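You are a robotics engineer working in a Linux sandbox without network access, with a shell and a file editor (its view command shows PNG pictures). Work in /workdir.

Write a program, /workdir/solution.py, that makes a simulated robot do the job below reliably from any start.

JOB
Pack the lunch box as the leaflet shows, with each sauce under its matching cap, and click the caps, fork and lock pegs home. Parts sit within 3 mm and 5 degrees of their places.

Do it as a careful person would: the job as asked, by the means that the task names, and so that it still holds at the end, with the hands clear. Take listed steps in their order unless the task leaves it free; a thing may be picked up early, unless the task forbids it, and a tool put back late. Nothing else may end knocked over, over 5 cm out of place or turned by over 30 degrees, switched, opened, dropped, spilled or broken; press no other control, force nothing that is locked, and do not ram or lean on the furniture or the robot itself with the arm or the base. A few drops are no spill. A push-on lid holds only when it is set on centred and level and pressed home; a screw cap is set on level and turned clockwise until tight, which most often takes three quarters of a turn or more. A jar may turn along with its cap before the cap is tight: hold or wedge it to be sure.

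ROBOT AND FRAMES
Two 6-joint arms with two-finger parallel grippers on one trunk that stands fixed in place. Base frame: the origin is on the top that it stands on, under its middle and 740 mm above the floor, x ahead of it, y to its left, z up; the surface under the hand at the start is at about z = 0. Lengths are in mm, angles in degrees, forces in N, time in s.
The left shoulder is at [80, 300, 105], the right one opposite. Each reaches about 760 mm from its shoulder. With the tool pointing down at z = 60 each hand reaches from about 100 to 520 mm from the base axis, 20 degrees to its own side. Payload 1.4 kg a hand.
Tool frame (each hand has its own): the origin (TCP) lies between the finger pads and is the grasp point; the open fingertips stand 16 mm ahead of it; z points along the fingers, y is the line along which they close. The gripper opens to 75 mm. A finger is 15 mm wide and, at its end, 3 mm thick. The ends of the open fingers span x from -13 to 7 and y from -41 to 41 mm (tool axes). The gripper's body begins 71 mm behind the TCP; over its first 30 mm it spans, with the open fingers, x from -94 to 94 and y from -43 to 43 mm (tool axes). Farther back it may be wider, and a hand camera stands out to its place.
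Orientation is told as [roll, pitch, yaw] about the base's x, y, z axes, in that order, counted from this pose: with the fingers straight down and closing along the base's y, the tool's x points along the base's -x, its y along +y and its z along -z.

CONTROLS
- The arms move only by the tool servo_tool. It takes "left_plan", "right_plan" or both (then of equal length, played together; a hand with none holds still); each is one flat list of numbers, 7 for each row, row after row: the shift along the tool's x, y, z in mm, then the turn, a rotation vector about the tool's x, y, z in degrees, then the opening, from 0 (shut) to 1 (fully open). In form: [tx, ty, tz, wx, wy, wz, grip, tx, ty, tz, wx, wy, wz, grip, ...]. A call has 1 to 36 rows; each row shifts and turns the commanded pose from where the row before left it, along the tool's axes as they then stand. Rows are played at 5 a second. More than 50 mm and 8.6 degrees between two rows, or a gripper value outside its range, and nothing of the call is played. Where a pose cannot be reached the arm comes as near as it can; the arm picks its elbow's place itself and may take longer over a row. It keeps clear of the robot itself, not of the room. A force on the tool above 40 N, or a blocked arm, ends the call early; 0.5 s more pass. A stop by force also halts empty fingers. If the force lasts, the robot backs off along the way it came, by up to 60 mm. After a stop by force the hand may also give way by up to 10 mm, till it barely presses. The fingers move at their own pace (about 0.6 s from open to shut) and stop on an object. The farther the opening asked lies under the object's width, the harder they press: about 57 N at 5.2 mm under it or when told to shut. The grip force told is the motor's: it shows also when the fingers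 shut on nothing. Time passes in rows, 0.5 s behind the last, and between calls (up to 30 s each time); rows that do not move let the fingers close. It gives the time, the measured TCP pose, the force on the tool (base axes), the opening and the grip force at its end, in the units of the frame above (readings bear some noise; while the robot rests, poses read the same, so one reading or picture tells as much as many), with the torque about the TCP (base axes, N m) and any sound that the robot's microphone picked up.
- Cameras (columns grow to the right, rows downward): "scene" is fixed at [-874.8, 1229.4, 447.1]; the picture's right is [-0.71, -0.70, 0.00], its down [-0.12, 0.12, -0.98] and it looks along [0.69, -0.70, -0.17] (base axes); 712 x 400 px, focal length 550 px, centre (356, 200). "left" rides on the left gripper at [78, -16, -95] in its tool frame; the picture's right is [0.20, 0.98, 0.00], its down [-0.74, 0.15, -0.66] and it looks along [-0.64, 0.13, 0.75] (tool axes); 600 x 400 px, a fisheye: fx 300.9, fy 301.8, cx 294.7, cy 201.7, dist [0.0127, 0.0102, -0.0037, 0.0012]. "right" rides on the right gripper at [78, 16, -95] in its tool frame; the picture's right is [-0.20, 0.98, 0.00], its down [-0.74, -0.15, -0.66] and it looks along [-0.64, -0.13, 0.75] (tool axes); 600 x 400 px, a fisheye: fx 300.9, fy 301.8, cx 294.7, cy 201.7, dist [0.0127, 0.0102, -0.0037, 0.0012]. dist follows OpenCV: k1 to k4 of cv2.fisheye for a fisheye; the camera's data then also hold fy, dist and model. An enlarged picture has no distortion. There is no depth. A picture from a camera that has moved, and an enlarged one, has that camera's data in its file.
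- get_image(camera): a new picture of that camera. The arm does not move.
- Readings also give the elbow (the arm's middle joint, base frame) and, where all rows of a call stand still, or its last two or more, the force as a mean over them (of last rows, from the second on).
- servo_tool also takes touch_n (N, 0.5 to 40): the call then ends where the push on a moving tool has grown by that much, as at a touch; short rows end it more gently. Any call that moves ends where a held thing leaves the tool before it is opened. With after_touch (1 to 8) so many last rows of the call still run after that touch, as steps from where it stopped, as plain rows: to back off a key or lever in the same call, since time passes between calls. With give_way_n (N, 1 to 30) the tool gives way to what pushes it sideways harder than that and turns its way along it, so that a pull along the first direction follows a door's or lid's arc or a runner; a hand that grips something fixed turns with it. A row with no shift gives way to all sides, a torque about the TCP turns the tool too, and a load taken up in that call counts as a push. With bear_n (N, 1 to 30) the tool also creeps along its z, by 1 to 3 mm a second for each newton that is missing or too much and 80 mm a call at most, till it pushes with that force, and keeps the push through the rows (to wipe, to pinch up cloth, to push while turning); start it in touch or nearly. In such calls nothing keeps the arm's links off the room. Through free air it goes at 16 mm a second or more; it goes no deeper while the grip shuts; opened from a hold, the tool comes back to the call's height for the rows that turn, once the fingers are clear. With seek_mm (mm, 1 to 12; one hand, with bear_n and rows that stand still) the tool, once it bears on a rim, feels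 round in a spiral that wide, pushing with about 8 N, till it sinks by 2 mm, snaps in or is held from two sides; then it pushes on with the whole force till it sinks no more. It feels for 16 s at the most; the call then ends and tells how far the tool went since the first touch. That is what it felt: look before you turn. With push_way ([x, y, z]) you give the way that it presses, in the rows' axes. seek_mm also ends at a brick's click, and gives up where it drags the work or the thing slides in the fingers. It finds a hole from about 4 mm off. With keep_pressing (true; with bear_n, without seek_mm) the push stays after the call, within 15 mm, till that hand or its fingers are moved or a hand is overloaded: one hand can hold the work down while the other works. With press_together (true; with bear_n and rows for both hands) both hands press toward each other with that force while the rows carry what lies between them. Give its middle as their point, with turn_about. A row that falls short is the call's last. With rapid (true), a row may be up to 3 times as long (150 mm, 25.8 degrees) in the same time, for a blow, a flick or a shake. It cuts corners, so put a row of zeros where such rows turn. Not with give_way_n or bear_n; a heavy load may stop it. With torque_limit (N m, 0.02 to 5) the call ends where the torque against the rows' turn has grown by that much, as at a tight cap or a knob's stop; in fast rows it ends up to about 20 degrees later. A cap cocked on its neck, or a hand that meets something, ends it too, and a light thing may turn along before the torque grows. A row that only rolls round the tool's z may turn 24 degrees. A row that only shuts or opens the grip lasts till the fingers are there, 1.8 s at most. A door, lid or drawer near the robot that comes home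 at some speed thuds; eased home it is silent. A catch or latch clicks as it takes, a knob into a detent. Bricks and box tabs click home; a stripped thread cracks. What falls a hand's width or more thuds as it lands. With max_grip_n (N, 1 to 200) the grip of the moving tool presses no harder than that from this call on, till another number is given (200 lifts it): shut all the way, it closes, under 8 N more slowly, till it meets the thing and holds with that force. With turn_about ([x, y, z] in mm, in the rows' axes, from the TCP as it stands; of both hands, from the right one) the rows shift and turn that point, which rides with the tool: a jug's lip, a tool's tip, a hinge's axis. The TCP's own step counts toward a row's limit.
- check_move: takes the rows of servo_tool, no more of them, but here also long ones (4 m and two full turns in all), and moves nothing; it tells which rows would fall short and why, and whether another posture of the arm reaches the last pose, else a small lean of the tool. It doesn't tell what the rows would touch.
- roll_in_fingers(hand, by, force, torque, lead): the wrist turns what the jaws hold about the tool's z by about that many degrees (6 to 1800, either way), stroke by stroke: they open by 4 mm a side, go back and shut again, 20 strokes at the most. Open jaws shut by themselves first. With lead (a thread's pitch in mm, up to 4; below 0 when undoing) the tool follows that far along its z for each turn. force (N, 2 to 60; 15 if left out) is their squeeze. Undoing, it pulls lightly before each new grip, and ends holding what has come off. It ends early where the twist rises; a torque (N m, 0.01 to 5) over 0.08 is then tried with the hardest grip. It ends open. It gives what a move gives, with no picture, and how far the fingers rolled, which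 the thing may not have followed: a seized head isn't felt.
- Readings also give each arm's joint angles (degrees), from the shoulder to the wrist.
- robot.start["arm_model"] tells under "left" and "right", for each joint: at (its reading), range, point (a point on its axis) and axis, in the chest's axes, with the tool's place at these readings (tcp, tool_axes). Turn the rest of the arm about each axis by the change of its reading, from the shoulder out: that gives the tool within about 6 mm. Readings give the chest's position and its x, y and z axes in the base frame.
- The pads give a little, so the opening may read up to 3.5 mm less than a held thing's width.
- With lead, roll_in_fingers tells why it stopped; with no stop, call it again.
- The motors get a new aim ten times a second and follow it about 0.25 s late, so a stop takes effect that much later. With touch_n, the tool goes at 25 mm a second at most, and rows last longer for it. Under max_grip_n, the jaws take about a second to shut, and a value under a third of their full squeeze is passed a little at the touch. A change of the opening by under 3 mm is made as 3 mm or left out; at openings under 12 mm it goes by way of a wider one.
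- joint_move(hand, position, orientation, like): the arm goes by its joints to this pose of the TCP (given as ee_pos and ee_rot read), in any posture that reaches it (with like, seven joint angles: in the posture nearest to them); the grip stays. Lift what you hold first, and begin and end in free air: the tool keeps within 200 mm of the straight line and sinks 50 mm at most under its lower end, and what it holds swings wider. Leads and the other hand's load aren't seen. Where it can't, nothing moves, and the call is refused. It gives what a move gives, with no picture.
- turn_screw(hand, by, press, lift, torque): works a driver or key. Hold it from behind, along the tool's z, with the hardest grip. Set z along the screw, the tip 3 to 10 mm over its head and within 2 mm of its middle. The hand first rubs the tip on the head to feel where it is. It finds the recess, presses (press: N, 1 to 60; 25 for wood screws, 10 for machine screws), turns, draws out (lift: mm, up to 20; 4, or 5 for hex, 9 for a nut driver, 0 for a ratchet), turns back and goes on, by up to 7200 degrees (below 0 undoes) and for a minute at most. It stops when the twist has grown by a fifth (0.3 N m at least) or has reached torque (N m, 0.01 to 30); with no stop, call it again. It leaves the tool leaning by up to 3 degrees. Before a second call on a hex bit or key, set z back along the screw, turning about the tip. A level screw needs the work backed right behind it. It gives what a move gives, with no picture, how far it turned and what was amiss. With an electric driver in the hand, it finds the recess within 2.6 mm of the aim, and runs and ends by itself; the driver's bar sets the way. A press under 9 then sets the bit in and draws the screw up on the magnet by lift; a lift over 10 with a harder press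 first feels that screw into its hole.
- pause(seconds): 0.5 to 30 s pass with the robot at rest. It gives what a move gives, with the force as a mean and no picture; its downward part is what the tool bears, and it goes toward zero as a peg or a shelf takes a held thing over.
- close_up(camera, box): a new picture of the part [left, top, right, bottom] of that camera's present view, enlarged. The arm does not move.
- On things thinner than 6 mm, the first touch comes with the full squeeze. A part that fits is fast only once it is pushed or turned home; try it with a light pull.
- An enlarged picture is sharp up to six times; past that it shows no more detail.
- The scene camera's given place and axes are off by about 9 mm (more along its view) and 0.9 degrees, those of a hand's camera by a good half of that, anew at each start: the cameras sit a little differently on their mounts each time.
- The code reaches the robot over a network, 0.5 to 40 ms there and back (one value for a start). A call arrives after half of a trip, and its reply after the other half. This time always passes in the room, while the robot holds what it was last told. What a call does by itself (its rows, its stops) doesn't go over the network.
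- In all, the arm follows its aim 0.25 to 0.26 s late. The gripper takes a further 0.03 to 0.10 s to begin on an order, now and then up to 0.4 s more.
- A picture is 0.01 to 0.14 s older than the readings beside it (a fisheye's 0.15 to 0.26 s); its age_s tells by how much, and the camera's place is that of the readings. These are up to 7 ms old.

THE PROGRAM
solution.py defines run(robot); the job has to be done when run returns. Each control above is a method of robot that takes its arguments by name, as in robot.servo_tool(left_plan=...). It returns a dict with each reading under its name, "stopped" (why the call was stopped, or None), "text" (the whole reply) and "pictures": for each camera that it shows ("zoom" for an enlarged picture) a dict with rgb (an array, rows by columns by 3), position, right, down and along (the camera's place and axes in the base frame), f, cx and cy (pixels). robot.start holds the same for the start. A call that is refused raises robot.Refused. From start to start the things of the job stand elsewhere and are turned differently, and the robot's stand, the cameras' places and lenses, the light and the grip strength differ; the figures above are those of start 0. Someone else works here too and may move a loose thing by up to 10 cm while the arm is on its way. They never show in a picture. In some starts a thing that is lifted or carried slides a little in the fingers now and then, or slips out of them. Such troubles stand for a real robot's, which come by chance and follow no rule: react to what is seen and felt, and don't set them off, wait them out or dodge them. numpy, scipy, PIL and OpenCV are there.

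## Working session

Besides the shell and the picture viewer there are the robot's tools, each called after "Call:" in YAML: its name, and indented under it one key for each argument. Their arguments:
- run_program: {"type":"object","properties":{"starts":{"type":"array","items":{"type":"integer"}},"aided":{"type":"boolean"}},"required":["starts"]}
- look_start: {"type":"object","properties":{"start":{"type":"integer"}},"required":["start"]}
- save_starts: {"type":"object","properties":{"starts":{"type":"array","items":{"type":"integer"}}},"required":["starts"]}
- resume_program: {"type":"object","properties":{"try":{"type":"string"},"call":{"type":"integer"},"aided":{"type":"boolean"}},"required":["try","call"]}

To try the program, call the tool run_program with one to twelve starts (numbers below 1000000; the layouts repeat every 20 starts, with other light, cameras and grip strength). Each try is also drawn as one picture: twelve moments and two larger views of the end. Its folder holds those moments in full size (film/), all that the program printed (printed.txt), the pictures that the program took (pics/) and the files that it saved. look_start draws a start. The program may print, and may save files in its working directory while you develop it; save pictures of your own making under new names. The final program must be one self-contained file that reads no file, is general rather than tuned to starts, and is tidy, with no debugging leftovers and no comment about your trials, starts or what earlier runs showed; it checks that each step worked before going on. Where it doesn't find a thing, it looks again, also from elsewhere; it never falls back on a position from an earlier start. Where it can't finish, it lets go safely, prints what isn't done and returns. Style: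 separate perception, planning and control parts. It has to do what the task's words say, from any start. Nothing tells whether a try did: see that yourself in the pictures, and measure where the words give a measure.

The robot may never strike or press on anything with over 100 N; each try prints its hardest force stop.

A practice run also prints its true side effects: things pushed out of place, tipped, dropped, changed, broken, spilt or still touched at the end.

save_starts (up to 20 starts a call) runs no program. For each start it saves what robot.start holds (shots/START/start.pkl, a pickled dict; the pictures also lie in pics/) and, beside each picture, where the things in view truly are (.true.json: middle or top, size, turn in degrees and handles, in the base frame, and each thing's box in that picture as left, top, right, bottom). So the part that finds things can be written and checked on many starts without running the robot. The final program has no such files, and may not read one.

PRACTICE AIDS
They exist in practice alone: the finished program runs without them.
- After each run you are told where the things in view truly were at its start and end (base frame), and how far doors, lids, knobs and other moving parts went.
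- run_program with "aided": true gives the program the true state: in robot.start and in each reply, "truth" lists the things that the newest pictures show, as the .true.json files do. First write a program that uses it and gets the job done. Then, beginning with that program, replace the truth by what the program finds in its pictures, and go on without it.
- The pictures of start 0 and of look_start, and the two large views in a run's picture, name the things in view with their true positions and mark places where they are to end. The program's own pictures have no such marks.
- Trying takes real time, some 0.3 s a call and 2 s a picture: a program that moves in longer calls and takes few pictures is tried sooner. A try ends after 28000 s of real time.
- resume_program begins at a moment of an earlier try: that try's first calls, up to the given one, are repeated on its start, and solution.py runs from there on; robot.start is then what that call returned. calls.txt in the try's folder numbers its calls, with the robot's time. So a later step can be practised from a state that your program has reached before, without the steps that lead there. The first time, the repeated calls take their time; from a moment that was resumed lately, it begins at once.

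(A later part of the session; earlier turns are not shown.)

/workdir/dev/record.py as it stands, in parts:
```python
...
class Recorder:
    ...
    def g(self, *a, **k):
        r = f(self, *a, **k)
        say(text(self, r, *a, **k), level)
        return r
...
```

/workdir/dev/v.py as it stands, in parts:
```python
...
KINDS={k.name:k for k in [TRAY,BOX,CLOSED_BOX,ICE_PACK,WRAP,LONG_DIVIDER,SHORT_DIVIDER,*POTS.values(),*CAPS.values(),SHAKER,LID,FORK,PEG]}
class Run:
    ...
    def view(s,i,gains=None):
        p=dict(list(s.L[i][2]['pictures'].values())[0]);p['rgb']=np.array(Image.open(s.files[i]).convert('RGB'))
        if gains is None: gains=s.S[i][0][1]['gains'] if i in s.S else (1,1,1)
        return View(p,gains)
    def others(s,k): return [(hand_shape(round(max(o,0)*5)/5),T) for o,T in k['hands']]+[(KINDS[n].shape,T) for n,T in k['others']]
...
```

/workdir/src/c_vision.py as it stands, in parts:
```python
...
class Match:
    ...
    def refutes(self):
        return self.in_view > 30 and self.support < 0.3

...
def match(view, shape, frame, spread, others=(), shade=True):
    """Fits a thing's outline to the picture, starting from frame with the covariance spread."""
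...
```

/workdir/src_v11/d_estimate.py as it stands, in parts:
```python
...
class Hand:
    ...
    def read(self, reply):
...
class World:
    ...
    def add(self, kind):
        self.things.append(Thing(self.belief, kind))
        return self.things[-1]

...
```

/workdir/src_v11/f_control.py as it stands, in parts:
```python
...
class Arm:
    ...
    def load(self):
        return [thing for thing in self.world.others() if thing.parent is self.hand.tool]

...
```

```bash
cd /workdir/dev; export OMP_NUM_THREADS=1; python3 v.py 062_start90 | tail -32; python3 v.py 062_start90 263 265 267 269 271 273 c=2 s=1.2
```

```text
205 236_left.png short divider:0.92 short divider:0.93 lunch box:0.97 lunch box:0.97
212 244_left.png short divider:0.92 short divider:0.92 lunch box:0.97 lunch box:0.97
217 249_left.png short divider:0.96 short divider:0.96 lunch box:0.99 lunch box:1.00
223 255_left.png short divider:0.91 short divider:0.95 lunch box:0.97 lunch box:0.97
228 260_left.png short divider:0.92 short divider:0.92 lunch box:0.97 lunch box:0.97
245 278_left.png lunch box:0.98 lunch box:0.98 short divider:0.87 short divider:0.87
248 282_left.png ketchup pot:0.95 ketchup pot:0.95
250 284_left.png ketchup pot:0.96 ketchup pot:0.96
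263 298_left.png lunch box:0.00 lunch box:0.00
265 300_left.png 
267 302_left.png 
269 305_left.png lunch box:0.00 lunch box:0.00
271 307_left.png lunch box:0.00 lunch box:0.00
273 309_left.png lunch box:0.00 lunch box:0.00
275 312_left.png lunch box:0.64 lunch box:0.77
277 314_left.png lunch box:0.98 lunch box:0.98
279 316_left.png lunch box:0.00 lunch box:0.00
281 318_left.png lunch box:0.80 lunch box:0.80
283 321_left.png lunch box:0.99 lunch box:0.98
285 323_left.png 
287 325_left.png 
289 327_left.png lunch box:0.96 lunch box:0.96
292 331_right.png lunch box:0.96 lunch box:0.97
295 334_right.png lunch box:0.99 lunch box:0.97
298 338_right.png lunch box:0.00 lunch box:0.00
300 340_right.png 
302 342_right.png 
304 344_right.png lunch box:0.00 lunch box:0.00
306 346_right.png lunch box:0.00 lunch box:0.00
308 349_right.png 
310 351_right.png 
312 353_right.png lunch box:0.00 lunch box:0.00
```

View /workdir/pics/m.png

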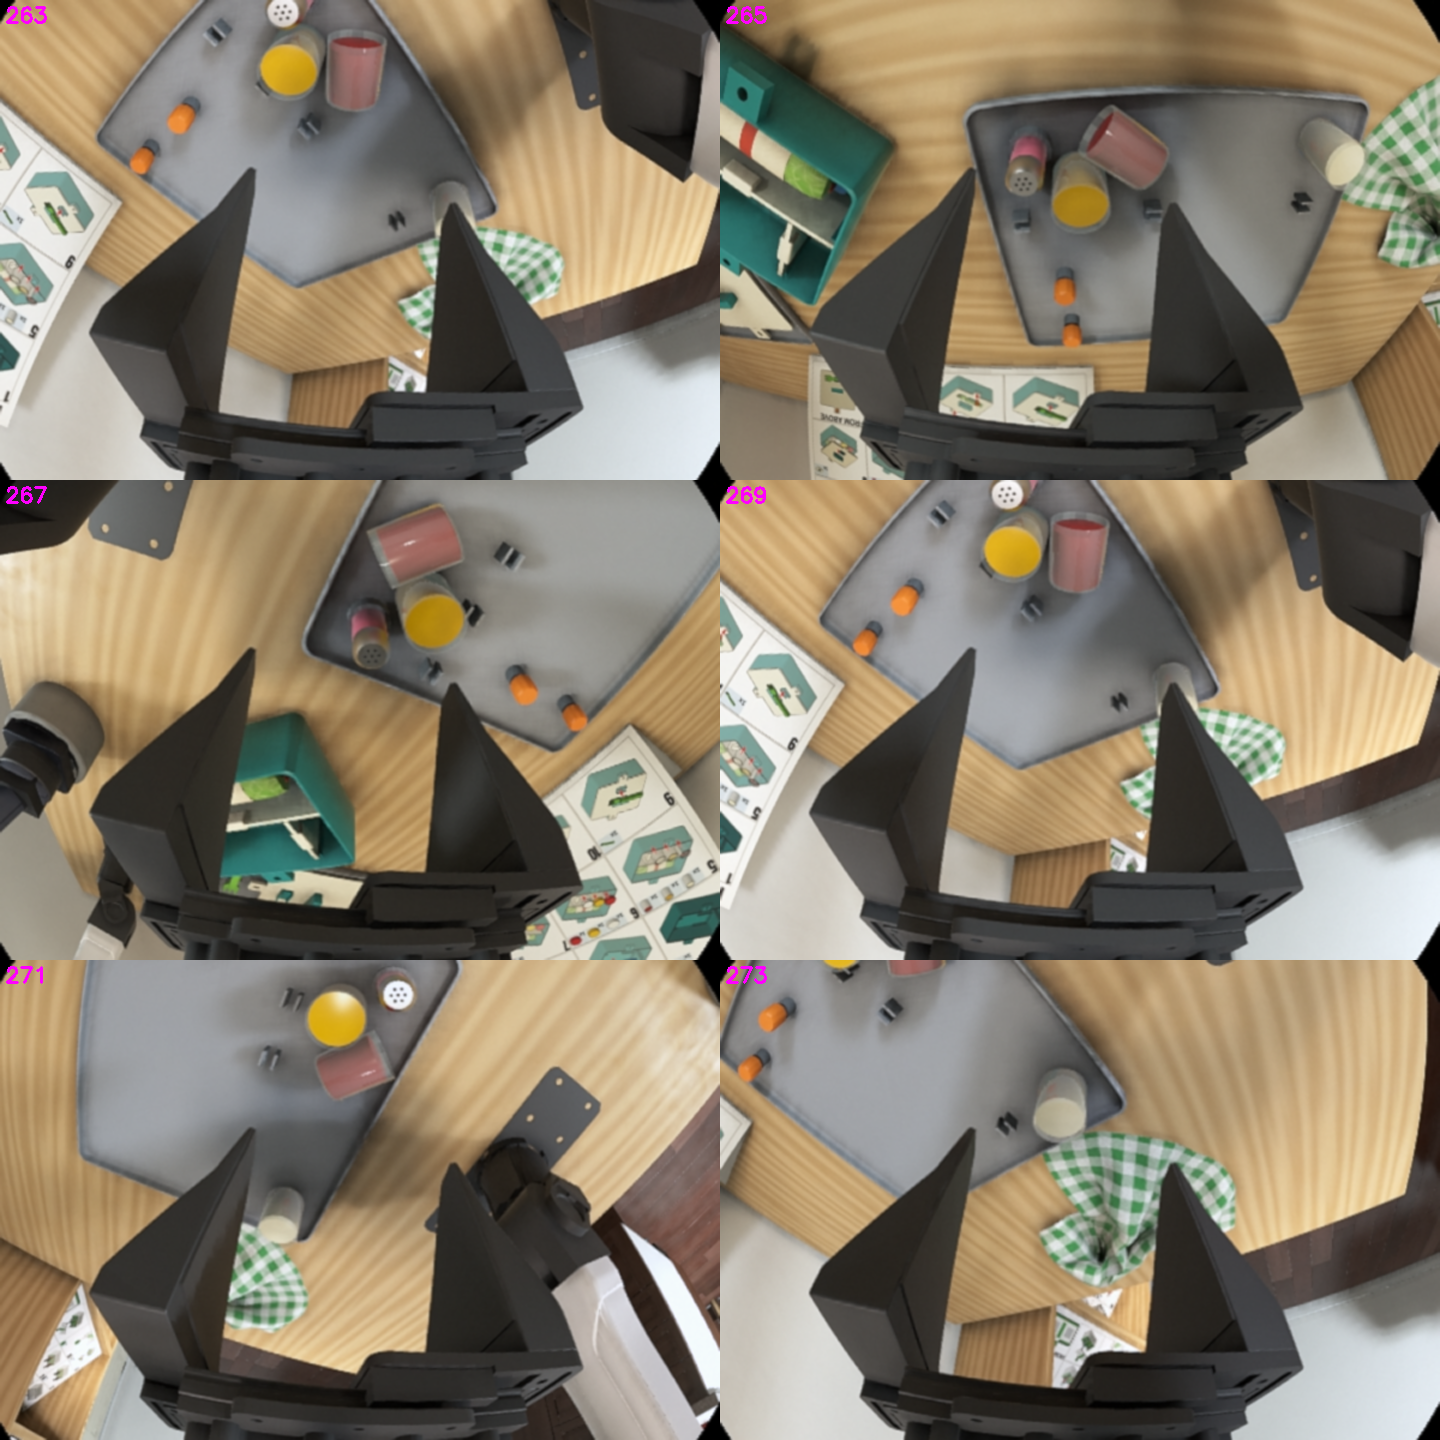

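```bash
cd /workdir; grep -A12 "wrap@" runs/062_start89/trace.txt | cut -c1-170; cat dev/inb.py; cat dev/sc.py
```

```text
[1@107] wrap@121 left 0.80/300 yaw 91 lean 6 roll -0 w 29.1 F 7.0
  see@125 0.79/200 1.00/396 1.00/396 chg [0.9 0.3 -0.9 0.1 -0.6 0.2] off [-2.2 -1.2 61.1 -0.3 0.8 0.3]
  see@135 0.75/216 0.99/217 0.99/217 chg [-0.8 0.0 -3.4 0.2 -0.7 -0.1] off [1.0 1.0 5.1 0.1 -0.4 -0.1]
  see@141 0.76/216 0.99/227 0.99/227 chg [-0.8 0.0 -3.5 0.2 -0.7 -0.1] off [-0.3 0.3 5.7 0.1 0.1 -0.4]
  down@146 [-1.1 0.6 2.6 0.2 0.3 0.6] F [-0.2, -0.3, 2.8] 
  down@148 [-0.1 -0.2 3.5 0.0 0.1 0.3] F [0.2, -0.1, 6.2] 
  set@153 wrap True 0.90/332 [0.5 -0.7 0.8] 
[2@153] long divider@163 left 0.92/311 yaw 92 lean 12 roll 0 w 11.2 F 30.1
  see@167 0.99/199 0.98/483 0.98/483 chg [-1.6 0.1 -1.9 0.4 0.0 0.1] off [1.6 -1.5 75.1 -0.4 -0.2 0.4]
  see@171 1.00/201 0.99/486 0.99/486 chg [-0.1 -0.0 0.0 -0.0 -0.1 -0.0] off [-0.8 -0.1 65.8 -0.1 -0.0 -0.5]
  see@175 0.99/200 0.99/477 0.99/477 chg [-0.0 -0.0 0.1 -0.0 -0.2 -0.0] off [0.3 0.1 65.8 -0.0 -0.0 -0.0]
  down@191 [0.1 0.2 2.2 -0.1 -0.1 0.1] F [0.5, 0.1, 3.5] 
  set@196 long divider True 0.96/303 [1.0 0.9 0.5] 
"""inb.py RUN name a b: true and estimated pose in the box's frame"""
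from v import *
R=Run(sys.argv[1]);P={i:k for i,a,k in R.N if a[0]=='send'}
for i in range(int(sys.argv[3]),int(sys.argv[4])+1):
    n,kw,r=R.L[i];tr=r.get('truth') or []
    b=[t for t in tr if t['name']=='lunch box'];t=[t for t in tr if sys.argv[2] in t['name']]
    if not(b and t): print(i,n);continue
    b,t=b[0],t[0];B=inverse(flat_pose(*b['centre'][:2],0,b['yaw']))
    h=[k[:-5] for k in kw if k.endswith('_plan')]
    s=''
    if i in P and h: s=f"tip {(B@P[i]['pose']@(0,0,16,1))[:3].round(1)} F {(B[:3,:3]@r[h[0]+'_force']).round(1)} w {r[h[0]+'_width']}"
    print(i,n[:5],carry(B,t['centre']).round(1),'yaw',wrap(t['yaw']-b['yaw'],180),'tilt',t.get('tilt'),'box',b['centre'][:2],b['yaw'],s)
"""sc.py run...: last true pose of each part in the box's frame (dx dy dz yaw tilt)"""
import sys,glob,pickle,numpy as np
SEAT={'ice pack':(0,42,12,0),'wrap':(0,42,36,0),'long div':(0,5,30,0),'short div':(53,-34.5,30,90),'pot':(None,-36,26,None),'cap':(None,-36,46,None),'shaker':(75,-36,29,None),'lid':(0,0,76,0),'fork':(7.7,-42,81,0),'peg':(0,None,71,None)}
def w(a,p): return (a+p/2)%p-p/2
def score(d):
    L,N=pickle.load(open(d+'/log.pkl','rb'));last={};box=None
    for i,(n,k,r) in enumerate(L):
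        tr=r.get('truth') or []
        box=([t for t in tr if t['name']=='lunch box'] or [box])[0]
        if not box: continue
        a=np.radians(box['yaw']);Rm=np.array([[np.cos(a),np.sin(a)],[-np.sin(a),np.cos(a)]])
        for t in tr:
            key=[s for s in SEAT if s in t['name']]
            if not key: continue
            p=np.r_[Rm@(np.array(t['centre'][:2])-box['centre'][:2]),t['centre'][2]];key=key[-1];nm=t['name']
            if key=='peg':
                if abs(p[0])>30 or abs(p[1])>110: continue
                nm+='+' if p[1]>0 else '-'
            x,y,z,yaw=SEAT[key]
            if x is None: x=min((-68,-22,24),key=lambda v:abs(v-p[0]))
            if y is None: y=88*np.sign(p[1])
            last[nm]=(p-(x,y,z),0 if yaw is None else w(t['yaw']-box['yaw']-yaw,360 if key in('lid','fork') else 180),t.get('tilt'),x)
    out=[]
    for nm,(e,yaw,tilt,x) in last.items():
        bad=np.linalg.norm(e)>2.9 or abs(yaw)>4 or (tilt or 0)>4
        s=nm.replace('lunch ','').replace('rolled lettuce ','').replace(' pot cap','C').replace(' pot','').replace(' divider','').replace('mini ','').replace('lock ','').replace('box ','').replace(' pack','')
        out.append(f"{'!!' if bad else ''}{s}({e[0]:.0f},{e[1]:.0f},{e[2]:.0f}|{yaw:.0f},{tilt})")
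    return ' '.join(out).replace('-0,','0,').replace('-0|','0|')
if __name__=='__main__':
    for a in sys.argv[1:]:
        for d in sorted(glob.glob(f'/workdir/runs/{a}*')): print(d.split('/')[-1],score(d))
```

```bash
cd /workdir/dev; export OMP_NUM_THREADS=1; python3 inb.py 062_start89 wrap 118 156 | cut -c1-190; python3 v.py 062_start89 125 135 141 153 c=2 s=1.2
```

```text
118 servo [ 258.2 -310.7   21. ] yaw -29.0 tilt 0 box [218.0, -6.0] 120.0 tip [ 264.3 -308.7   10.7] F [-0.2 -0.9  1. ] w 37.2
119 servo [ 258.2 -310.7   21. ] yaw -28.0 tilt 0 box [218.0, -6.0] 120.0 
120 servo [ 258.2 -310.7   21. ] yaw -28.0 tilt 0 box [218.0, -6.0] 120.0 tip [ 264.7 -308.2   11. ] F [-0.2  0.3 -1.1] w 32.1
121 servo [ 258.2 -310.7   21. ] yaw -29.0 tilt 0 box [218.0, -6.0] 120.0 tip [ 264.6 -308.1   11.1] F [-0.2 -0.5  0.3] w 29.1
122 servo [ 258.2 -310.7   45. ] yaw -29.0 tilt 0 box [218.0, -6.0] 120.0 tip [ 264.8 -308.2   35.9] F [ 0.3 -0.7 -0.2] w 29.1
123 servo [  6.6 -32.7  98. ] yaw 23.0 tilt 6 box [218.0, -6.0] 120.0 
124 servo [ 0.  38.1 98. ] yaw 0.0 tilt 6 box [218.0, -6.0] 120.0 tip [ 2.9 41.2 91.4] F [ 1.   0.2 -1.8] w 29.1
125 get_i [ 0.  38.1 98. ] yaw 0.0 tilt 6 box [218.0, -6.0] 120.0 
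126 servo [ 1.9 39.3 92. ] yaw 0.0 tilt 7 box [218.0, -6.0] 120.0 tip [ 4.9 40.9 85.9] F [-0.2  0.  -1.4] w 29.1
127 servo [ 1.9 39.3 91. ] yaw 0.0 tilt 7 box [218.0, -6.0] 120.0 tip [ 4.9 41.1 85.4] F [-0.4  0.1 -0.5] w 29.1
128 servo [ 3.8 40.5 81. ] yaw 0.0 tilt 7 box [218.0, -6.0] 120.0 tip [ 6.5 42.5 75.3] F [ 0.2 -0.  -0.4] w 29.1
129 servo [ 2.9 41.  75. ] yaw 0.0 tilt 7 box [218.0, -6.0] 120.0 tip [ 5.4 42.2 69.1] F [-0.3  0.4 -0.5] w 29.1
130 servo [ 1.5 40.7 68. ] yaw 0.0 tilt 7 box [218.0, -6.0] 120.0 tip [ 4.2 42.4 62.2] F [-0.9 -0.5  0.3] w 29.1
131 servo [ 2.4 40.2 59. ] yaw 0.0 tilt 7 box [218.0, -6.0] 120.0 tip [ 4.9 41.6 53.4] F [-1.1 -0.1 -0.8] w 29.1
132 servo [ 3.3 39.7 52. ] yaw 0.0 tilt 7 box [218.0, -6.0] 120.0 tip [ 5.4 41.8 45.8] F [ 0.1 -0.3 -0.8] w 29.1
133 servo [ 2.9 41.  39. ] yaw 0.0 tilt 7 box [218.0, -6.0] 120.0 tip [ 5.4 42.3 35.8] F [ 0.8 -0.2 -0.7] w 29.0
134 servo [ 2.9 41.  37. ] yaw 0.0 tilt 7 box [218.0, -6.0] 120.0 tip [ 5.5 42.3 35.9] F [ 0.8 -0.4  2.5] w 29.1
135 get_i [ 2.9 41.  37. ] yaw 0.0 tilt 7 box [218.0, -6.0] 120.0 
136 servo [ 2.9 41.  37. ] yaw 0.0 tilt 7 box [218.0, -6.0] 120.0 tip [ 5.7 42.7 36.4] F [-0.1 -0.2  0.2] w 29.1
137 servo [ 2.9 41.  37. ] yaw 0.0 tilt 7 box [218.0, -6.0] 120.0 tip [ 5.5 41.9 36.3] F [-2.  -0.2 -0.9] w 29.1
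138 servo [ 2.9 41.  37. ] yaw 0.0 tilt 7 box [218.0, -6.0] 120.0 tip [ 5.5 42.2 36.4] F [-1.6  0.5 -0.7] w 29.1
139 servo [ 1.5 40.7 37. ] yaw 0.0 tilt 7 box [218.0, -6.0] 120.0 tip [ 4.5 42.1 36.8] F [-0.4  0.2 -0.6] w 29.1
140 servo [ 1.5 40.7 37. ] yaw 0.0 tilt 7 box [218.0, -6.0] 120.0 tip [ 4.4 42.  36.8] F [-0.7 -0.2 -1.2] w 29.1
141 get_i [ 1.5 40.7 37. ] yaw 0.0 tilt 7 box [218.0, -6.0] 120.0 
142 servo [ 1.5 40.7 37. ] yaw 0.0 tilt 7 box [218.0, -6.0] 120.0 tip [ 4.4 41.7 36.5] F [-1.3  1.7  0. ] w 29.1
143 servo [ 1.5 40.7 37. ] yaw 0.0 tilt 7 box [218.0, -6.0] 120.0 tip [ 4.3 41.4 35.7] F [0.8 0.2 1.6] w 29.1
144 servo [ 1.5 40.7 37. ] yaw 0.0 tilt 7 box [218.0, -6.0] 120.0 tip [ 4.3 41.4 35.5] F [-0.4 -0.3  2.8] w 29.1
145 servo [ 1.5 40.7 37. ] yaw 0.0 tilt 7 box [218.0, -6.0] 120.0 tip [ 4.3 41.4 35.4] F [-0.4  0.2  2.9] w 29.1
146 servo [ 1.5 40.7 36. ] yaw 0.0 tilt 2 box [218.0, -6.0] 120.0 tip [ 3.8 42.3 33.5] F [-0.2  0.3  2.8] w 29.3
147 servo [ 2.4 40.2 36. ] yaw 0.0 tilt 4 box [218.0, -6.0] 120.0 tip [ 4.8 41.6 34.8] F [ 1.  -0.3  2.8] w 29.1
148 servo [ 2.4 40.2 36. ] yaw 0.0 tilt 4 box [218.0, -6.0] 120.0 tip [ 4.8 41.6 34.4] F [-0.2 -0.1  6.2] w 29.1
149 servo [ 2.4 40.2 37. ] yaw 0.0 tilt 4 box [218.0, -6.0] 120.0 tip [ 4.9 41.5 34.6] F [0.9 0.1 1.6] w 29.1
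150 servo [ 2.  41.5 36. ] yaw 0.0 tilt 0 box [218.0, -6.0] 120.0 tip [ 4.9 41.6 34.6] F [0.3 0.4 0.3] w 42.1
151 servo [ 2.  41.5 36. ] yaw 0.0 tilt 0 box [218.0, -6.0] 120.0 tip [ 3.2 40.2 81.7] F [ 1.  -0.  -0.3] w 42.1
152 servo [ 2.  41.5 36. ] yaw 0.0 tilt 0 box [218.0, -6.0] 120.0 tip [ 2.1 40.3 87.9] F [ 0.5  1.  -0.9] w 75.0
153 get_i [ 2.  41.5 36. ] yaw 0.0 tilt 0 box [218.0, -6.0] 120.0 
154 servo [ 2.  41.5 36. ] yaw 0.0 tilt 0 box [218.0, -6.0] 120.0 
155 servo [ 2.  41.5 36. ] yaw 0.0 tilt 0 box [218.0, -6.0] 120.0 tip [ 282.4 -250.    85.3] F [-0.3 -0.7  0.9] w 75.0
156 get_i [ 2.  41.5 36. ] yaw 0.0 tilt 0 box [218.0, -6.0] 120.0 
```

View /workdir/pics/m.png

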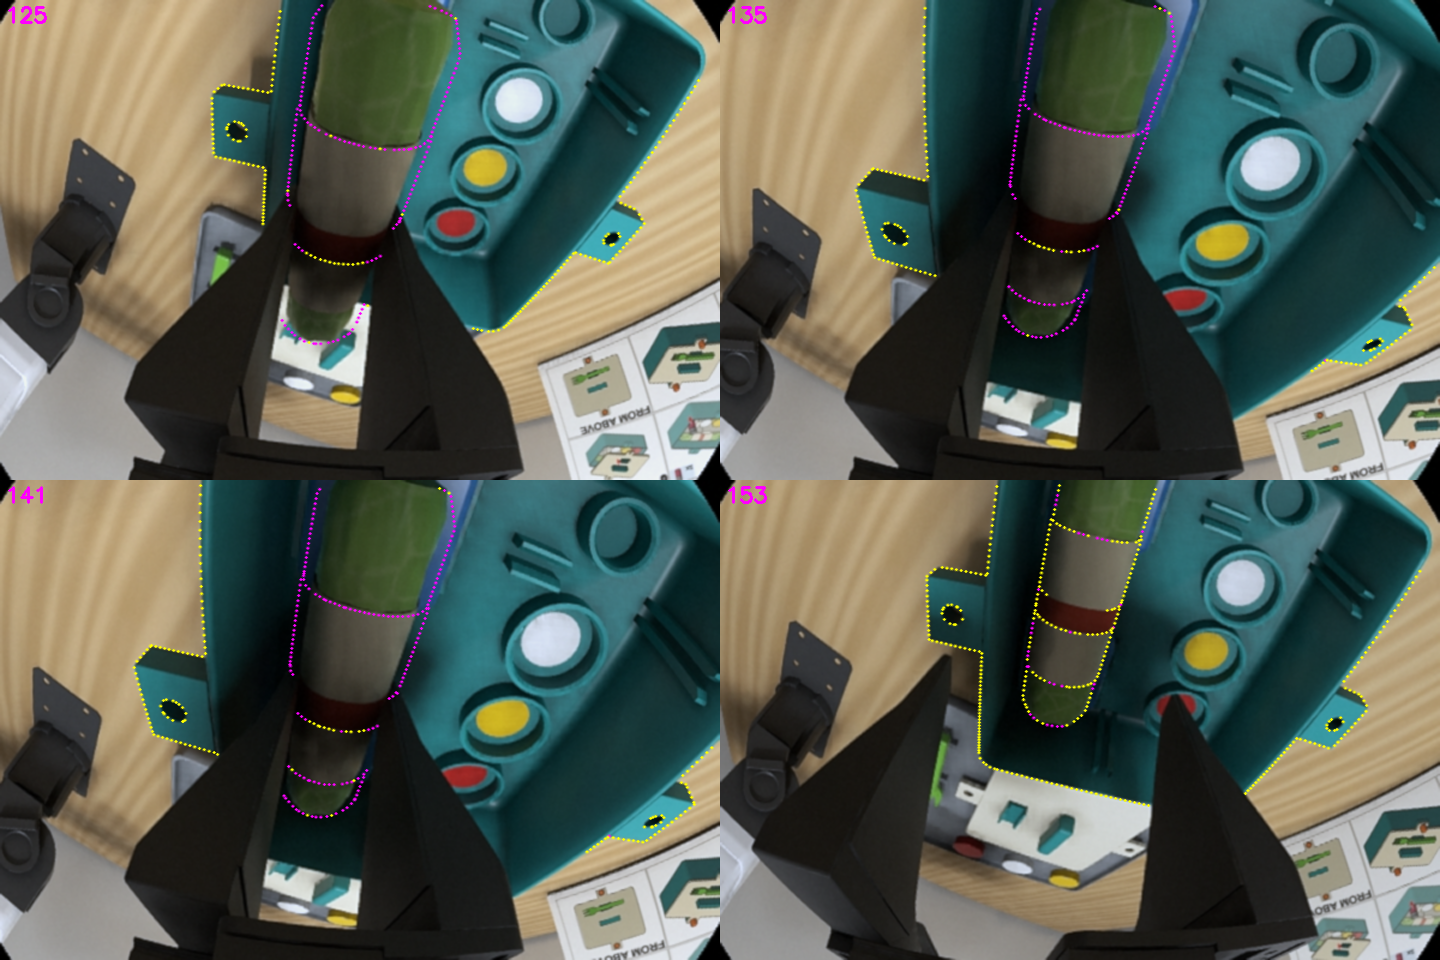

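```bash
cd /workdir/dev; export OMP_NUM_THREADS=1; cat > wr.py <<'E'
"""wr.py runs: mean true wrap offset after it was placed, and the estimate"""
import sys,glob,pickle,re,numpy as np
rows=[]
for a in sys.argv[1:]:
  for d in sorted(glob.glob(f'/workdir/runs/{a}*')):
    try: L,N=pickle.load(open(d+'/log.pkl','rb'))
    except Exception: continue
    t=open(d+'/trace.txt').read(); m=re.findall(r'set@(\d+) wrap True \S+ \[([^\]]*)\]',t); g=re.findall(r'wrap@\d+ [^\n]*lean (\S+) [^\n]*w (\S+) F (\S+)',t)
    if not m: continue
    P=set()
    for n,k,r in L[int(m[-1][0]):]:
        tr=r.get('truth') or [];b=[x for x in tr if x['name']=='lunch box'];w=[x for x in tr if 'wrap' in x['name']]
        if b and w:
            b,w=b[0],w[0];a_=np.radians(b['yaw']);Rm=np.array([[np.cos(a_),np.sin(a_)],[-np.sin(a_),np.cos(a_)]])
            P.add(tuple(Rm@(np.array(w['centre'][:2])-b['centre'][:2])-(0,42)))
    if P: e=np.mean(list(P),0); rows.append(e); print(d.split('/')[-1],e.round(1),len(P),'est',m[-1][1],g[-1])
rows=np.array(rows);print(rows.mean(0),rows.std(0))
E
python3 wr.py 054 056 062 > /tmp/wr.txt &
cat > ghost.py <<'E'
"""ghost.py RUN a b: support of each known waiting thing in the pictures that carry a sighting or shot"""
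from v import *
R=Run(sys.argv[1]);done=set()
for i,a,k in R.N:
    if a[0] in('shot',) and int(sys.argv[2])<=i<=int(sys.argv[3]) and i not in done and i in R.files:
        done.add(i);v=R.view(i,k['gains']);O=R.others(k);s=''
        for j,(n,T) in enumerate(k['others']):
            if n in('tray','lunch box','closed box'): continue
            f=match(v,KINDS[n].shape,T,np.diag(np.square((2,2,1,.5,.5,1))),O[:2+j]+O[3+j:])
            if f.in_view>10: s+=f" {n}:{f.support:.2f}/{f.in_view:.0f}{'!!' if f.refutes() else ''}"
        print(i,s,flush=True)
E
python3 ghost.py 062_start90 260 312; wait; cat /tmp/wr.txt
```

```text
263  mustard pot:0.08/136!! mayo pot:0.75/62 shaker:0.82/76 lock peg:1.00/62 lock peg:1.00/61
265  wrap:0.92/145 long divider:0.78/158 short divider:0.91/91 mustard pot:0.07/129!! mayo pot:0.76/153 shaker:0.89/130 lock peg:1.00/60
267  mustard pot:0.08/135!! shaker:0.90/138 lock peg:1.00/60 lock peg:1.00/59
269  mustard pot:0.07/134!! mayo pot:0.76/51 shaker:0.74/84 lock peg:1.00/62 lock peg:1.00/61
271  mustard pot:0.09/138!! mayo pot:0.81/155 shaker:0.86/127
273  mustard pot:0.02/46!! mayo pot:0.79/158 lock peg:1.00/68 lock peg:1.00/67
275  lock peg:0.93/56 lock peg:0.95/63
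277  wrap:0.95/158 long divider:0.80/205 short divider:0.79/109 shaker:0.77/136 lock peg:1.00/60 lock peg:1.00/60
279  lock peg:0.94/64 lock peg:1.00/29
281  wrap:0.88/114 long divider:0.91/127 short divider:0.96/103 lid:0.97/442 fork:0.78/178 lock peg:0.94/63 lock peg:1.00/61
283  ice pack:0.78/30 wrap:0.82/411 long divider:0.98/308 short divider:0.89/151 lid:0.98/344 fork:0.97/200
285  ice pack:0.86/40 wrap:0.83/391 long divider:0.89/350 short divider:0.89/131 lid:0.97/314 fork:0.89/37
287  wrap:0.90/417 long divider:0.95/208 short divider:0.77/181 mustard pot:0.06/93!! mayo pot:0.73/130 shaker:0.91/153 lid:0.97/695 fork:0.96/209
289  short divider:1.00/86 white cap:1.00/86 lid:0.98/612 fork:0.95/223 lock peg:1.00/31
292  wrap:0.88/370 long divider:0.93/314 short divider:0.67/165 mustard pot:0.21/23 red cap:1.00/86 yellow cap:1.00/66 white cap:1.00/100 shaker:0.95/130 lid:0.98/604 fork:0.91/351
295  wrap:0.94/258 long divider:0.86/425 short divider:0.59/36 lid:1.00/474
298  red cap:1.00/80 yellow cap:1.00/110 white cap:1.00/47 lid:0.99/834 fork:0.93/280
300  red cap:0.92/120 yellow cap:0.94/124 white cap:1.00/115 lid:0.98/727
302  long divider:0.86/56 red cap:0.92/109 yellow cap:1.00/46 white cap:1.00/120 lid:0.98/728 fork:0.89/319
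304  red cap:0.97/113 yellow cap:1.00/107 white cap:0.96/111 lid:1.00/773
306  red cap:1.00/116 yellow cap:0.96/108 white cap:1.00/113 lid:1.00/129
308  red cap:0.97/116 yellow cap:0.97/118 white cap:1.00/119 lid:0.99/735
310  long divider:0.88/76 red cap:0.86/110 yellow cap:0.91/43 white cap:1.00/119 lid:0.99/658 fork:0.91/299
312  red cap:1.00/78 yellow cap:1.00/99 white cap:0.97/119 lid:1.00/492
054_start52 [0.4 0.5] 1 est 0.6 0.1 0.3 ('6', '31.7', '2.3')
054_start53 [0.9 0.4] 3 est 1.2 0.3 0.7 ('-6', '31.6', '3.6')
054_start54 [-0.4  0.7] 3 est 1.7 0.4 0.4 ('-6', '31.5', '2.4')
054_start55 [ 0.6 -1. ] 3 est 0.4 0.7 0.7 ('-6', '31.4', '2.7')
054_start56 [-0.1  0.9] 2 est 1.5 0.5 0.3 ('0', '30.8', '3.6')
054_start57 [-0.   0.4] 1 est 1.0 0.2 0.5 ('6', '30.7', '4.0')
054_start58 [-0.4  0.1] 2 est 1.4 0.2 0.3 ('18', '31.4', '2.7')
054_start59 [ 0.7 -0.5] 2 est 0.7 0.6 0.4 ('-6', '31.4', '2.9')
054_start60 [-0.4  0.4] 2 est 0.6 1.0 0.6 ('-0', '31.3', '2.5')
054_start61 [ 0.1 -0. ] 2 est 0.4 0.6 0.4 ('-6', '31.6', '2.5')
054_start62 [0.7 0.1] 2 est 1.2 0.1 1.0 ('-6', '31.5', '3.0')
054_start63 [-0.   0.7] 3 est 0.9 0.5 0.6 ('6', '31.3', '3.3')
056_start52 [0.7 0.1] 2 est 0.5 0.0 0.2 ('6', '30.2', '4.2')
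056_start64 [-1.2  0.6] 3 est 0.6 1.0 0.7 ('-0', '31.6', '3.1')
056_start65 [-1.7 -0.2] 2 est 1.2 1.1 1.1 ('0', '29.3', '5.6')
056_start66 [1.1 0.1] 2 est 0.3 0.5 0.5 ('-0', '31.4', '3.0')
056_start67 [0.  0.7] 3 est 0.5 0.5 0.2 ('-6', '30.7', '3.7')
056_start68 [-0.1 -0. ] 3 est 1.2 0.3 0.9 ('0', '30.4', '4.3')
056_start69 [0.7 0.4] 1 est 0.6 0.3 0.3 ('6', '29.8', '5.3')
056_start70 [0.2 0.4] 3 est 0.2 0.6 0.5 ('-6', '31.7', '2.0')
056_start71 [0.2 1.2] 3 est 0.8 0.3 0.8 ('6', '31.0', '3.0')
056_start79 [-1.6 -0.4] 2 est 1.2 0.5 0.7 ('-6', '30.0', '4.9')
056_start80 [ 1.4 -0.7] 2 est 0.9 0.0 0.2 ('0', '30.3', '4.2')
056_start81 [-0.9 -0. ] 2 est 1.1 0.2 0.3 ('-6', '31.5', '2.9')
062_start87 [1. 0.] 1 est 0.2 0.8 0.3 ('-6', '30.4', '3.7')
062_start88 [ 0.1 -0. ] 2 est 0.6 0.4 0.6 ('0', '31.4', '3.0')
062_start89 [ 2.7 -0. ] 3 est 0.8 -0.3 0.3 ('6', '29.1', '7.0')
062_start90 [0.4 0.1] 2 est 0.8 0.2 0.5 ('-6', '30.8', '3.3')
062_start91 [-0.1  0.1] 2 est 0.8 0.4 0.1 ('6', '31.5', '3.1')
062_start92 [ 0.  -0.1] 3 est 0.8 0.6 0.3 ('6', '31.0', '3.7')
062_start93 [-0.3  0.1] 2 est 0.1 0.5 0.5 ('-6', '30.2', '4.5')
062_start94 [-1.1 -0.5] 3 est 1.1 0.2 0.8 ('-6', '31.3', '2.7')
062_start95 [-0.  1.] 1 est 0.7 0.8 0.5 ('-6', '30.3', '4.4')
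062_start96 [-1.2  1.2] 1 est 0.9 1.0 0.7 ('0', '31.8', '2.5')
062_start97 [ 0.3 -0.6] 2 est 0.9 0.3 0.4 ('6', '31.3', '2.6')
062_start98 [-0.2  0.2] 4 est 1.2 0.0 0.2 ('18', '31.0', '3.6')
[0.07134515 0.17420343] [0.83989242 0.51041851]
```

```bash
cd /workdir; cat src/f_control.py; cat > /tmp/w.py <<'E'
import sys,glob,pickle,re,numpy as np
for a in sys.argv[1:]:
  for d in sorted(glob.glob(f'/workdir/runs/{a}*')):
    try: L,N=pickle.load(open(d+'/log.pkl','rb'))
    except Exception: continue
    t=open(d+'/trace.txt').read(); g=re.findall(r'wrap@(\d+) (left|right)',t)
    for n,h in g:
        n=int(n);print(d.split('/')[-1],' | '.join(f"{L[i][1].get(h+'_plan',[0])[-1]*75:.1f}>{L[i][2].get(h+'_width')} F{L[i][2].get(h+'_finger_force')}{' S' if L[i][2].get('stopped') else ''}" for i in range(n-3,n+5) if L[i][0]=='servo_tool'))
E
python3 /tmp/w.py 054 056 062
```

```text
# ======================================================================================
# Control
# ======================================================================================

FRICTION = np.array([0.21, 0.5, 0.42, 0.22, 0.19, 0.17])  # how far each joint trails its aim, degrees
STIFFNESS = np.array([1.4, 1.4, 1.4, 0.175, 0.175, 0.175])  # N m for each degree beyond that
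MOST_ROWS = 36


class Arm:
    """Moves one soft arm to true poses, aiming ahead of its joints' friction and sag."""

    def __init__(self, robot, world, name):
        self.robot, self.world, self.name, self.hand = robot, world, name, world.hands[name]
        self.aim, self.sag = self.hand.joints.angles.copy(), np.zeros(6)
        self.opening, self.squeeze, self.reply, self.clicks = FULL_OPENING, 200.0, robot.start, 0
        self.view_yaws = []

    @property
    def pose(self):
        return self.hand.tool.pose

    @property
    def load(self):
        return [thing for thing in self.world.others() if thing.parent is self.hand.tool]

    def send(self, aims, rest, resumptions=6):
        """Plays one row for each set of joint aims, then rows at rest."""
        path = [self.aim]
        if len(aims):
            path = [*np.linspace(self.aim, aims[0], int(np.abs(aims[0] - self.aim).sum() / 7) + 2), *aims[1:]]
        frames = [chain(self.hand.side, angles)[0] for angles in path]
        rows = [six_of(inverse(a) @ b) for a, b in zip(frames, frames[1:])] + [np.zeros(6)] * rest
        rows = np.c_[np.array(rows), np.full(len(rows), self.opening / FULL_OPENING)]
        for first in range(0, len(rows), MOST_ROWS):
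            plan = {f"{self.name}_plan": rows[first:first + MOST_ROWS].ravel().tolist()}
            try:
                self.reply = self.robot.servo_tool(**plan, max_grip_n=float(self.squeeze))
            except self.robot.Refused as refusal:
                self.aim = self.hand.joints.angles + self.sag
                raise Trouble(f"a move was refused: {refusal}") from None
            for hand in self.world.hands.values():
                hand.read(self.reply)
            self.clicks += any(sound in str(self.reply.get("heard")) for sound in ("click", "snap"))
            if self.reply["stopped"]:
                self.aim = self.hand.joints.angles.copy()
                if not (resumptions and self.load_only_yielded()):
                    raise Trouble(self.reply["stopped"])
                reached = np.abs(np.array(path) - self.aim - self.sag).sum(1).argmin()
                return self.send(path[reached:], rest, resumptions - 1)
            if "out of reach" in self.reply["text"]:
                self.aim = self.hand.joints.angles + self.sag
                raise Trouble(f"the {self.name} arm fell short")
        self.aim = path[-1]

    def load_only_yielded(self):
        """Whether a soft thing was taken for one that has left the fingers, though they still press on it."""
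        return "left the tool" in self.reply["stopped"] and self.opening > 0 and self.holds()

    def follow(self, tools, pace, rest=2, free=True):
        """Takes the tool along these poses at pace mm a row. In free air it learns the arm's sag."""
        now = self.hand.joints.angles
        path = np.r_[now[None], self.hand.angles_for(np.asarray(tools))]
        if np.isnan(path).any():
            raise Trouble(f"the {self.name} arm cannot reach")
        path = path.clip(JOINT_RANGE[:, 0] + 1, JOINT_RANGE[:, 1] - 1)
        places = np.array([chain(self.hand.side, angles)[0][:3, 3] for angles in path])
        turns = np.abs(np.diff(path, axis=0))
        lengths = np.maximum(np.linalg.norm(np.diff(places, axis=0), axis=1) / pace, turns.sum(1) / min(pace / 2, 6))
        lengths = np.r_[0, np.cumsum(lengths + 1e-6)]
        count = int(1.1 * lengths[-1]) + 1 + 2 * (lengths[-1] > 2)
        speeds = np.minimum(np.minimum(np.arange(count) + 1, count - np.arange(count)), 2.5)
        at = np.cumsum(speeds) / speeds.sum() * lengths[-1]
        path = np.array([np.interp(at, lengths, joint) for joint in path.T]).T
        path = np.where(np.abs(path - now).max(0) < 0.07, now, path)
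        drag, aims = np.clip((self.aim - now - self.sag) / FRICTION, -1, 1), []
        for before, angles in zip(np.r_[now[None], path], path):
            drag = np.clip(drag + (angles - before) / 0.1, -1, 1)
            aims.append(angles + self.sag + FRICTION * drag)
        self.send(aims, rest)
        short = np.linalg.norm(places[-1] - chain(self.hand.side, self.hand.joints.angles)[0][:3, 3])
        if free and short > 6 and np.linalg.norm(self.reply[f"{self.name}_force"]) > 12:
            raise Trouble(f"the {self.name} hand met something")
        if free:
            self.sag = np.clip(self.sag + 0.7 * np.clip(path[-1] - self.hand.joints.angles, -1.5, 1.5), -5, 5)

    def glide(self, goal, pace=15.0, rest=2, free=True):
        self.follow(straight(self.pose, goal, 8), pace, rest, free)

    def check_reach(self, goal):
        angles = self.hand.angles_for(goal)
        if not ((angles > JOINT_RANGE[:, 0] - 1) & (angles < JOINT_RANGE[:, 1] + 1)).all():
            raise Trouble(f"the {self.name} arm cannot reach")

    def sink(self, goal, free_above=np.inf):
        """Lowers the tool in short moves to goal, or until something stops it. Above free_above it is in free air."""
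        self.check_reach(goal)
        height = self.pose[2, 3] - goal[2, 3]
        for rise in np.linspace(height, 0, int(abs(height) / 9) + 2)[1:]:
            self.glide(lifted(goal, rise), 5, 1, free=rise > free_above)
            if self.pose[2, 3] - goal[2, 3] - rise > 4:
                break

    def settle(self, goal, within=0.6, tries=5, point=PAD):
        """Corrects the tool's pose until a point that it carries is within so many mm of where goal has it."""
        self.check_reach(goal)
        for _ in range(tries):
            miss = six_of(inverse(goal @ point) @ self.pose @ point)
            if np.linalg.norm(miss[:3] * (1, 1, 0.5)) < within and np.abs(miss[3:]).max() < 0.7 * within:
                break
            self.glide(goal, 6.0, 1)

    def holds(self):
        return self.reply[f"{self.name}_finger_force"] > 1.2 and self.hand.opening > 2

    def grip(self, opening, squeeze=None, rest=2):
        self.opening, self.squeeze = min(opening, FULL_OPENING), squeeze or self.squeeze
        self.send([], rest)

    def press(self, force, point=PAD, rows=6):
        """Leans on what the tool touches with this force (base axes), through a point that it carries."""
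        now = self.hand.joints.angles
        tool, joints = chain(self.hand.side, now)
        at = (tool @ point)[:3, 3]
        torques = np.array([frame[:3, :3] @ axis @ np.cross(at - frame[:3, 3], force) for frame, axis in joints]) / 1000
        aim = now + self.sag + torques / STIFFNESS + FRICTION * np.clip(torques / STIFFNESS / FRICTION, -1, 1)
        rows = max(rows, int(np.abs(aim - self.aim).sum() / 4) + 1)
        self.send(np.linspace(self.aim, aim, rows + 1)[1:], 3)

    def outline(self):
        """Points of the hand and of what it holds, in the tool's axes."""
        held = [carry(thing.local, thing.shape.corners) for thing in self.load]
        return np.concatenate([hand_points(FULL_OPENING)] + held)

    def safe_height(self):
        return max(headroom(self.world.obstacles()), 80) + (0 if self.load else 6)

    def travel(self, goal):
        """Goes to goal over the top of everything. Empty fingers open."""
        if not self.load:
            self.opening = FULL_OPENING
        self.follow(plan_travel(self.hand, goal, self.safe_height(), self.outline()), 30.0, 3)

    def park(self):
        self.travel(flat_pose(240, 310 * self.hand.side, 155) @ DOWN)

    def back_off(self):
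        """Lifts the hand straight up, over everything if it can. Empty fingers then open."""
        rise = max(self.safe_height() - extent(self.outline(), self.pose)[0], 23)
        while rise > 23 and reach_margin(self.hand, lifted(self.pose, rise)) < 1:
            rise -= 5
        self.glide(lifted(self.pose, rise - 8), 10, 0, free=False)
        if not self.load:
            self.opening = FULL_OPENING
        self.glide(lifted(self.pose, 8), 10, 3)

    def recover(self, trouble):
        print(f"Trying again: {trouble}")
        with suppress(Trouble):
            self.send([], 2)
        for thing in [] if self.holds() else self.load:
            thing.lose()
        with suppress(Trouble):
            if not self.load and self.holds():
                self.grip(self.hand.opening + 8)
            self.back_off()

    def picture(self):
        return View(self.robot.get_image(camera=self.name)["pictures"][self.name], self.hand.gains)

    def view_of(self, target, distance=230.0, unlike=1, across=(0, 0, 0)):
        """A picture of target, from another side than so many of the last ones."""
        tool, yaw = plan_view(self.hand, np.asarray(target, float), distance, self.view_yaws[:unlike], across)
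        self.view_yaws.insert(0, yaw)
        try:
            self.travel(tool)
        except Trouble as trouble:
            self.recover(trouble)
        return self.picture()
054_start52 48.0>47.9 F0.1 | 48.0>47.9 F0.0 | 38.0>37.8 F0.2 | 31.3>31.7 F2.3 | 31.3>31.7 F3.3 | 31.3>31.7 F2.9 | 31.3>31.7 F2.1
054_start53 48.0>47.6 F0.1 | 48.0>47.6 F0.0 | 38.0>37.4 F0.0 | 31.3>31.6 F3.6 S | 31.3>31.6 F2.8 | 31.3>31.6 F2.5 | 31.3>31.6 F2.8
054_start54 48.0>47.7 F0.0 | 48.0>47.7 F0.0 | 38.0>37.8 F0.0 | 31.3>31.5 F2.4 | 31.3>31.5 F2.8 | 31.3>31.5 F2.9 | 31.3>31.5 F3.0
054_start55 48.0>47.6 F0.0 | 48.0>47.6 F0.2 | 38.0>37.6 F0.0 | 31.3>31.4 F2.7 | 31.3>31.4 F2.9 | 31.3>31.4 F3.3 | 31.3>31.4 F2.1
054_start56 48.0>46.8 F0.1 | 48.0>46.8 F0.1 | 38.0>36.8 F0.4 | 31.3>30.8 F3.6 S | 31.3>30.8 F3.8 | 31.3>30.8 F3.2 | 31.3>30.8 F3.2
054_start57 48.0>48.0 F0.0 | 48.0>48.0 F0.1 | 38.0>38.9 F0.1 | 31.3>30.7 F4.0 S | 31.3>30.7 F2.9 | 31.3>30.7 F4.0 | 31.3>30.7 F3.9
054_start58 48.0>47.7 F0.2 | 48.0>47.7 F0.0 | 38.0>37.8 F0.0 | 31.3>31.4 F2.7 | 31.3>31.4 F2.5 | 31.3>31.4 F2.5 | 31.3>31.4 F3.1
054_start59 48.0>47.8 F0.0 | 48.0>47.8 F0.0 | 38.0>37.7 F0.0 | 31.3>31.4 F2.9 S | 31.3>31.4 F3.0 | 31.3>31.4 F3.3 | 31.3>31.4 F3.0 | 31.3>31.4 F3.0
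054_start60 48.0>47.7 F0.2 | 48.0>47.7 F0.0 | 38.0>37.6 F0.1 | 31.3>31.3 F2.5 | 31.3>31.3 F2.9 | 31.3>31.5 F2.7 | 31.3>31.5 F3.0
054_start61 48.0>47.6 F0.1 | 48.0>47.6 F0.1 | 38.0>37.7 F0.6 | 31.3>31.6 F2.5 | 31.3>31.3 F3.3 | 31.3>31.3 F2.9 | 31.3>31.3 F3.4
054_start62 48.0>47.6 F0.0 | 48.0>47.6 F0.1 | 38.0>37.7 F0.0 | 31.3>31.5 F3.0 S | 31.3>31.5 F3.0 S | 31.3>31.5 F2.9 | 31.3>31.5 F2.8 | 31.3>31.5 F3.2
054_start63 48.0>47.6 F0.0 | 48.0>47.6 F0.1 | 38.0>38.6 F0.1 | 31.3>31.3 F3.3 S | 31.3>31.3 F3.5 | 31.3>31.3 F3.1 | 31.3>31.3 F3.1
056_start52 48.0>48.2 F0.1 | 48.0>48.2 F0.0 | 38.0>38.2 F0.1 | 31.3>30.2 F4.2 S | 31.3>30.2 F3.9 | 31.3>30.2 F3.6 | 31.3>30.2 F4.0
056_start64 48.0>47.6 F0.1 | 48.0>47.6 F0.1 | 38.0>37.7 F0.1 | 31.3>31.6 F3.1 | 31.3>31.6 F3.0 | 31.3>31.6 F3.0 | 31.3>31.6 F3.4
056_start65 48.0>47.5 F0.0 | 48.0>47.5 F0.0 | 38.0>37.6 F0.0 | 31.3>29.3 F5.6 S | 31.3>31.5 F2.7 | 31.3>31.5 F3.2 | 31.3>31.5 F2.8
056_start66 48.0>47.7 F0.1 | 48.0>47.7 F0.1 | 38.0>37.6 F0.1 | 31.3>31.4 F3.0 S | 31.3>31.4 F2.8 | 31.3>31.4 F2.9 | 31.3>31.4 F3.4
056_start67 48.0>49.4 F0.1 | 48.0>49.4 F0.1 | 38.0>36.5 F0.0 | 31.3>30.7 F3.7 S | 31.3>30.7 F3.4 | 31.3>30.7 F4.6 | 31.3>30.7 F3.8
056_start68 48.0>48.0 F0.1 | 48.0>48.0 F0.1 | 38.0>37.8 F0.0 | 31.3>30.4 F4.3 | 31.3>30.4 F4.7 | 31.3>30.4 F4.7 | 31.3>30.4 F4.2
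056_start69 48.0>49.6 F0.1 | 48.0>49.6 F0.0 | 38.0>36.7 F0.2 | 31.3>29.8 F5.3 S | 31.3>29.8 F4.6 | 31.3>29.8 F4.8 | 31.3>29.8 F5.3
056_start70 48.0>49.7 F0.0 | 48.0>49.7 F0.1 | 38.0>37.6 F0.1 | 31.3>31.7 F2.0 | 31.3>31.7 F2.9 | 31.3>31.7 F3.1 | 31.3>31.7 F2.3
056_start71 48.0>46.9 F0.0 | 48.0>46.9 F0.0 | 38.0>36.9 F0.1 | 31.3>31.0 F3.0 S | 31.3>31.0 F3.5 | 31.3>31.0 F3.5 | 31.3>31.0 F3.5
056_start79 48.0>48.5 F0.0 | 48.0>48.5 F0.2 | 38.0>38.5 F0.0 | 31.3>30.0 F4.9 | 31.3>30.0 F4.9 | 31.3>30.0 F4.9 | 31.3>30.0 F4.7
056_start80 48.0>47.6 F0.0 | 48.0>47.6 F0.1 | 38.0>37.7 F0.1 | 31.3>30.3 F4.2 | 31.3>30.3 F4.5 | 31.3>30.3 F4.5 | 31.3>30.3 F4.6
056_start81 48.0>47.6 F0.0 | 48.0>47.6 F0.1 | 38.0>37.7 F0.1 | 31.3>31.5 F2.9 | 31.3>31.5 F3.1 | 31.3>31.5 F2.6 | 31.3>31.5 F2.9
062_start87 48.0>49.6 F0.0 | 38.0>37.6 F0.2 | 31.3>30.4 F4.0 S | 31.3>30.4 F3.7 | 31.3>30.4 F4.1 | 31.3>30.4 F4.3 | 31.3>30.4 F4.8
062_start88 48.0>47.6 F0.1 | 38.0>37.6 F0.1 | 31.3>31.4 F2.7 S | 31.3>31.4 F3.0 | 31.3>31.4 F3.0 | 31.3>31.4 F3.3 | 31.3>31.4 F2.9
062_start89 38.0>37.2 F0.0 | 31.3>29.3 F6.5 S | 31.3>32.1 F0.0 | 27.8>29.1 F7.0 | 27.8>29.1 F7.0 | 27.8>29.1 F6.5 | 27.8>29.1 F7.0
062_start90 48.0>47.2 F0.1 | 48.0>47.2 F0.0 | 38.0>38.3 F0.0 | 31.3>30.8 F3.3 | 31.3>30.8 F3.6 | 31.3>30.8 F3.9 | 31.3>30.8 F3.6
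062_start91 48.0>47.5 F0.1 | 48.0>47.5 F0.1 | 38.0>37.5 F0.1 | 31.3>31.5 F3.1 | 31.3>31.5 F2.3 | 31.3>31.5 F2.6 | 31.3>31.5 F2.8
062_start92 48.0>48.2 F0.0 | 38.0>38.2 F0.0 | 31.3>31.0 F3.4 S | 31.3>31.0 F3.7 | 31.3>31.0 F3.5 | 31.3>31.0 F3.2 | 31.3>31.0 F3.1
062_start93 48.0>47.6 F0.0 | 38.0>37.8 F0.0 | 31.3>30.2 F4.4 S | 31.3>30.2 F4.5 | 31.3>30.2 F4.4 | 31.3>30.2 F4.5 | 31.3>30.2 F3.9
062_start94 48.0>47.7 F0.1 | 38.0>37.6 F0.0 | 31.3>31.3 F3.2 S | 31.3>31.3 F2.7 | 31.3>31.3 F3.3 | 31.3>31.3 F2.9 | 31.3>31.3 F3.5
062_start95 48.0>47.6 F0.1 | 38.0>37.7 F0.1 | 31.3>30.3 F5.0 S | 31.3>30.3 F4.4 | 31.3>30.3 F4.6 | 31.3>30.3 F4.3 | 31.3>30.3 F4.5
062_start96 48.0>49.6 F0.0 | 48.0>49.6 F0.1 | 38.0>37.8 F0.1 | 31.3>31.8 F2.5 | 31.3>31.6 F3.0 | 31.3>31.6 F2.7 | 31.3>31.6 F2.7
062_start97 48.0>49.6 F0.0 | 38.0>36.6 F0.0 | 31.3>31.3 F3.9 S | 31.3>31.3 F2.6 | 31.3>31.3 F3.3 | 31.3>31.3 F3.0 | 31.3>31.3 F2.9
062_start98 48.0>48.0 F0.1 | 38.0>38.1 F0.0 | 31.3>31.0 F3.4 S | 31.3>31.0 F3.6 | 31.3>31.0 F2.5 | 31.3>31.0 F3.5 | 31.3>31.0 F3.7
```

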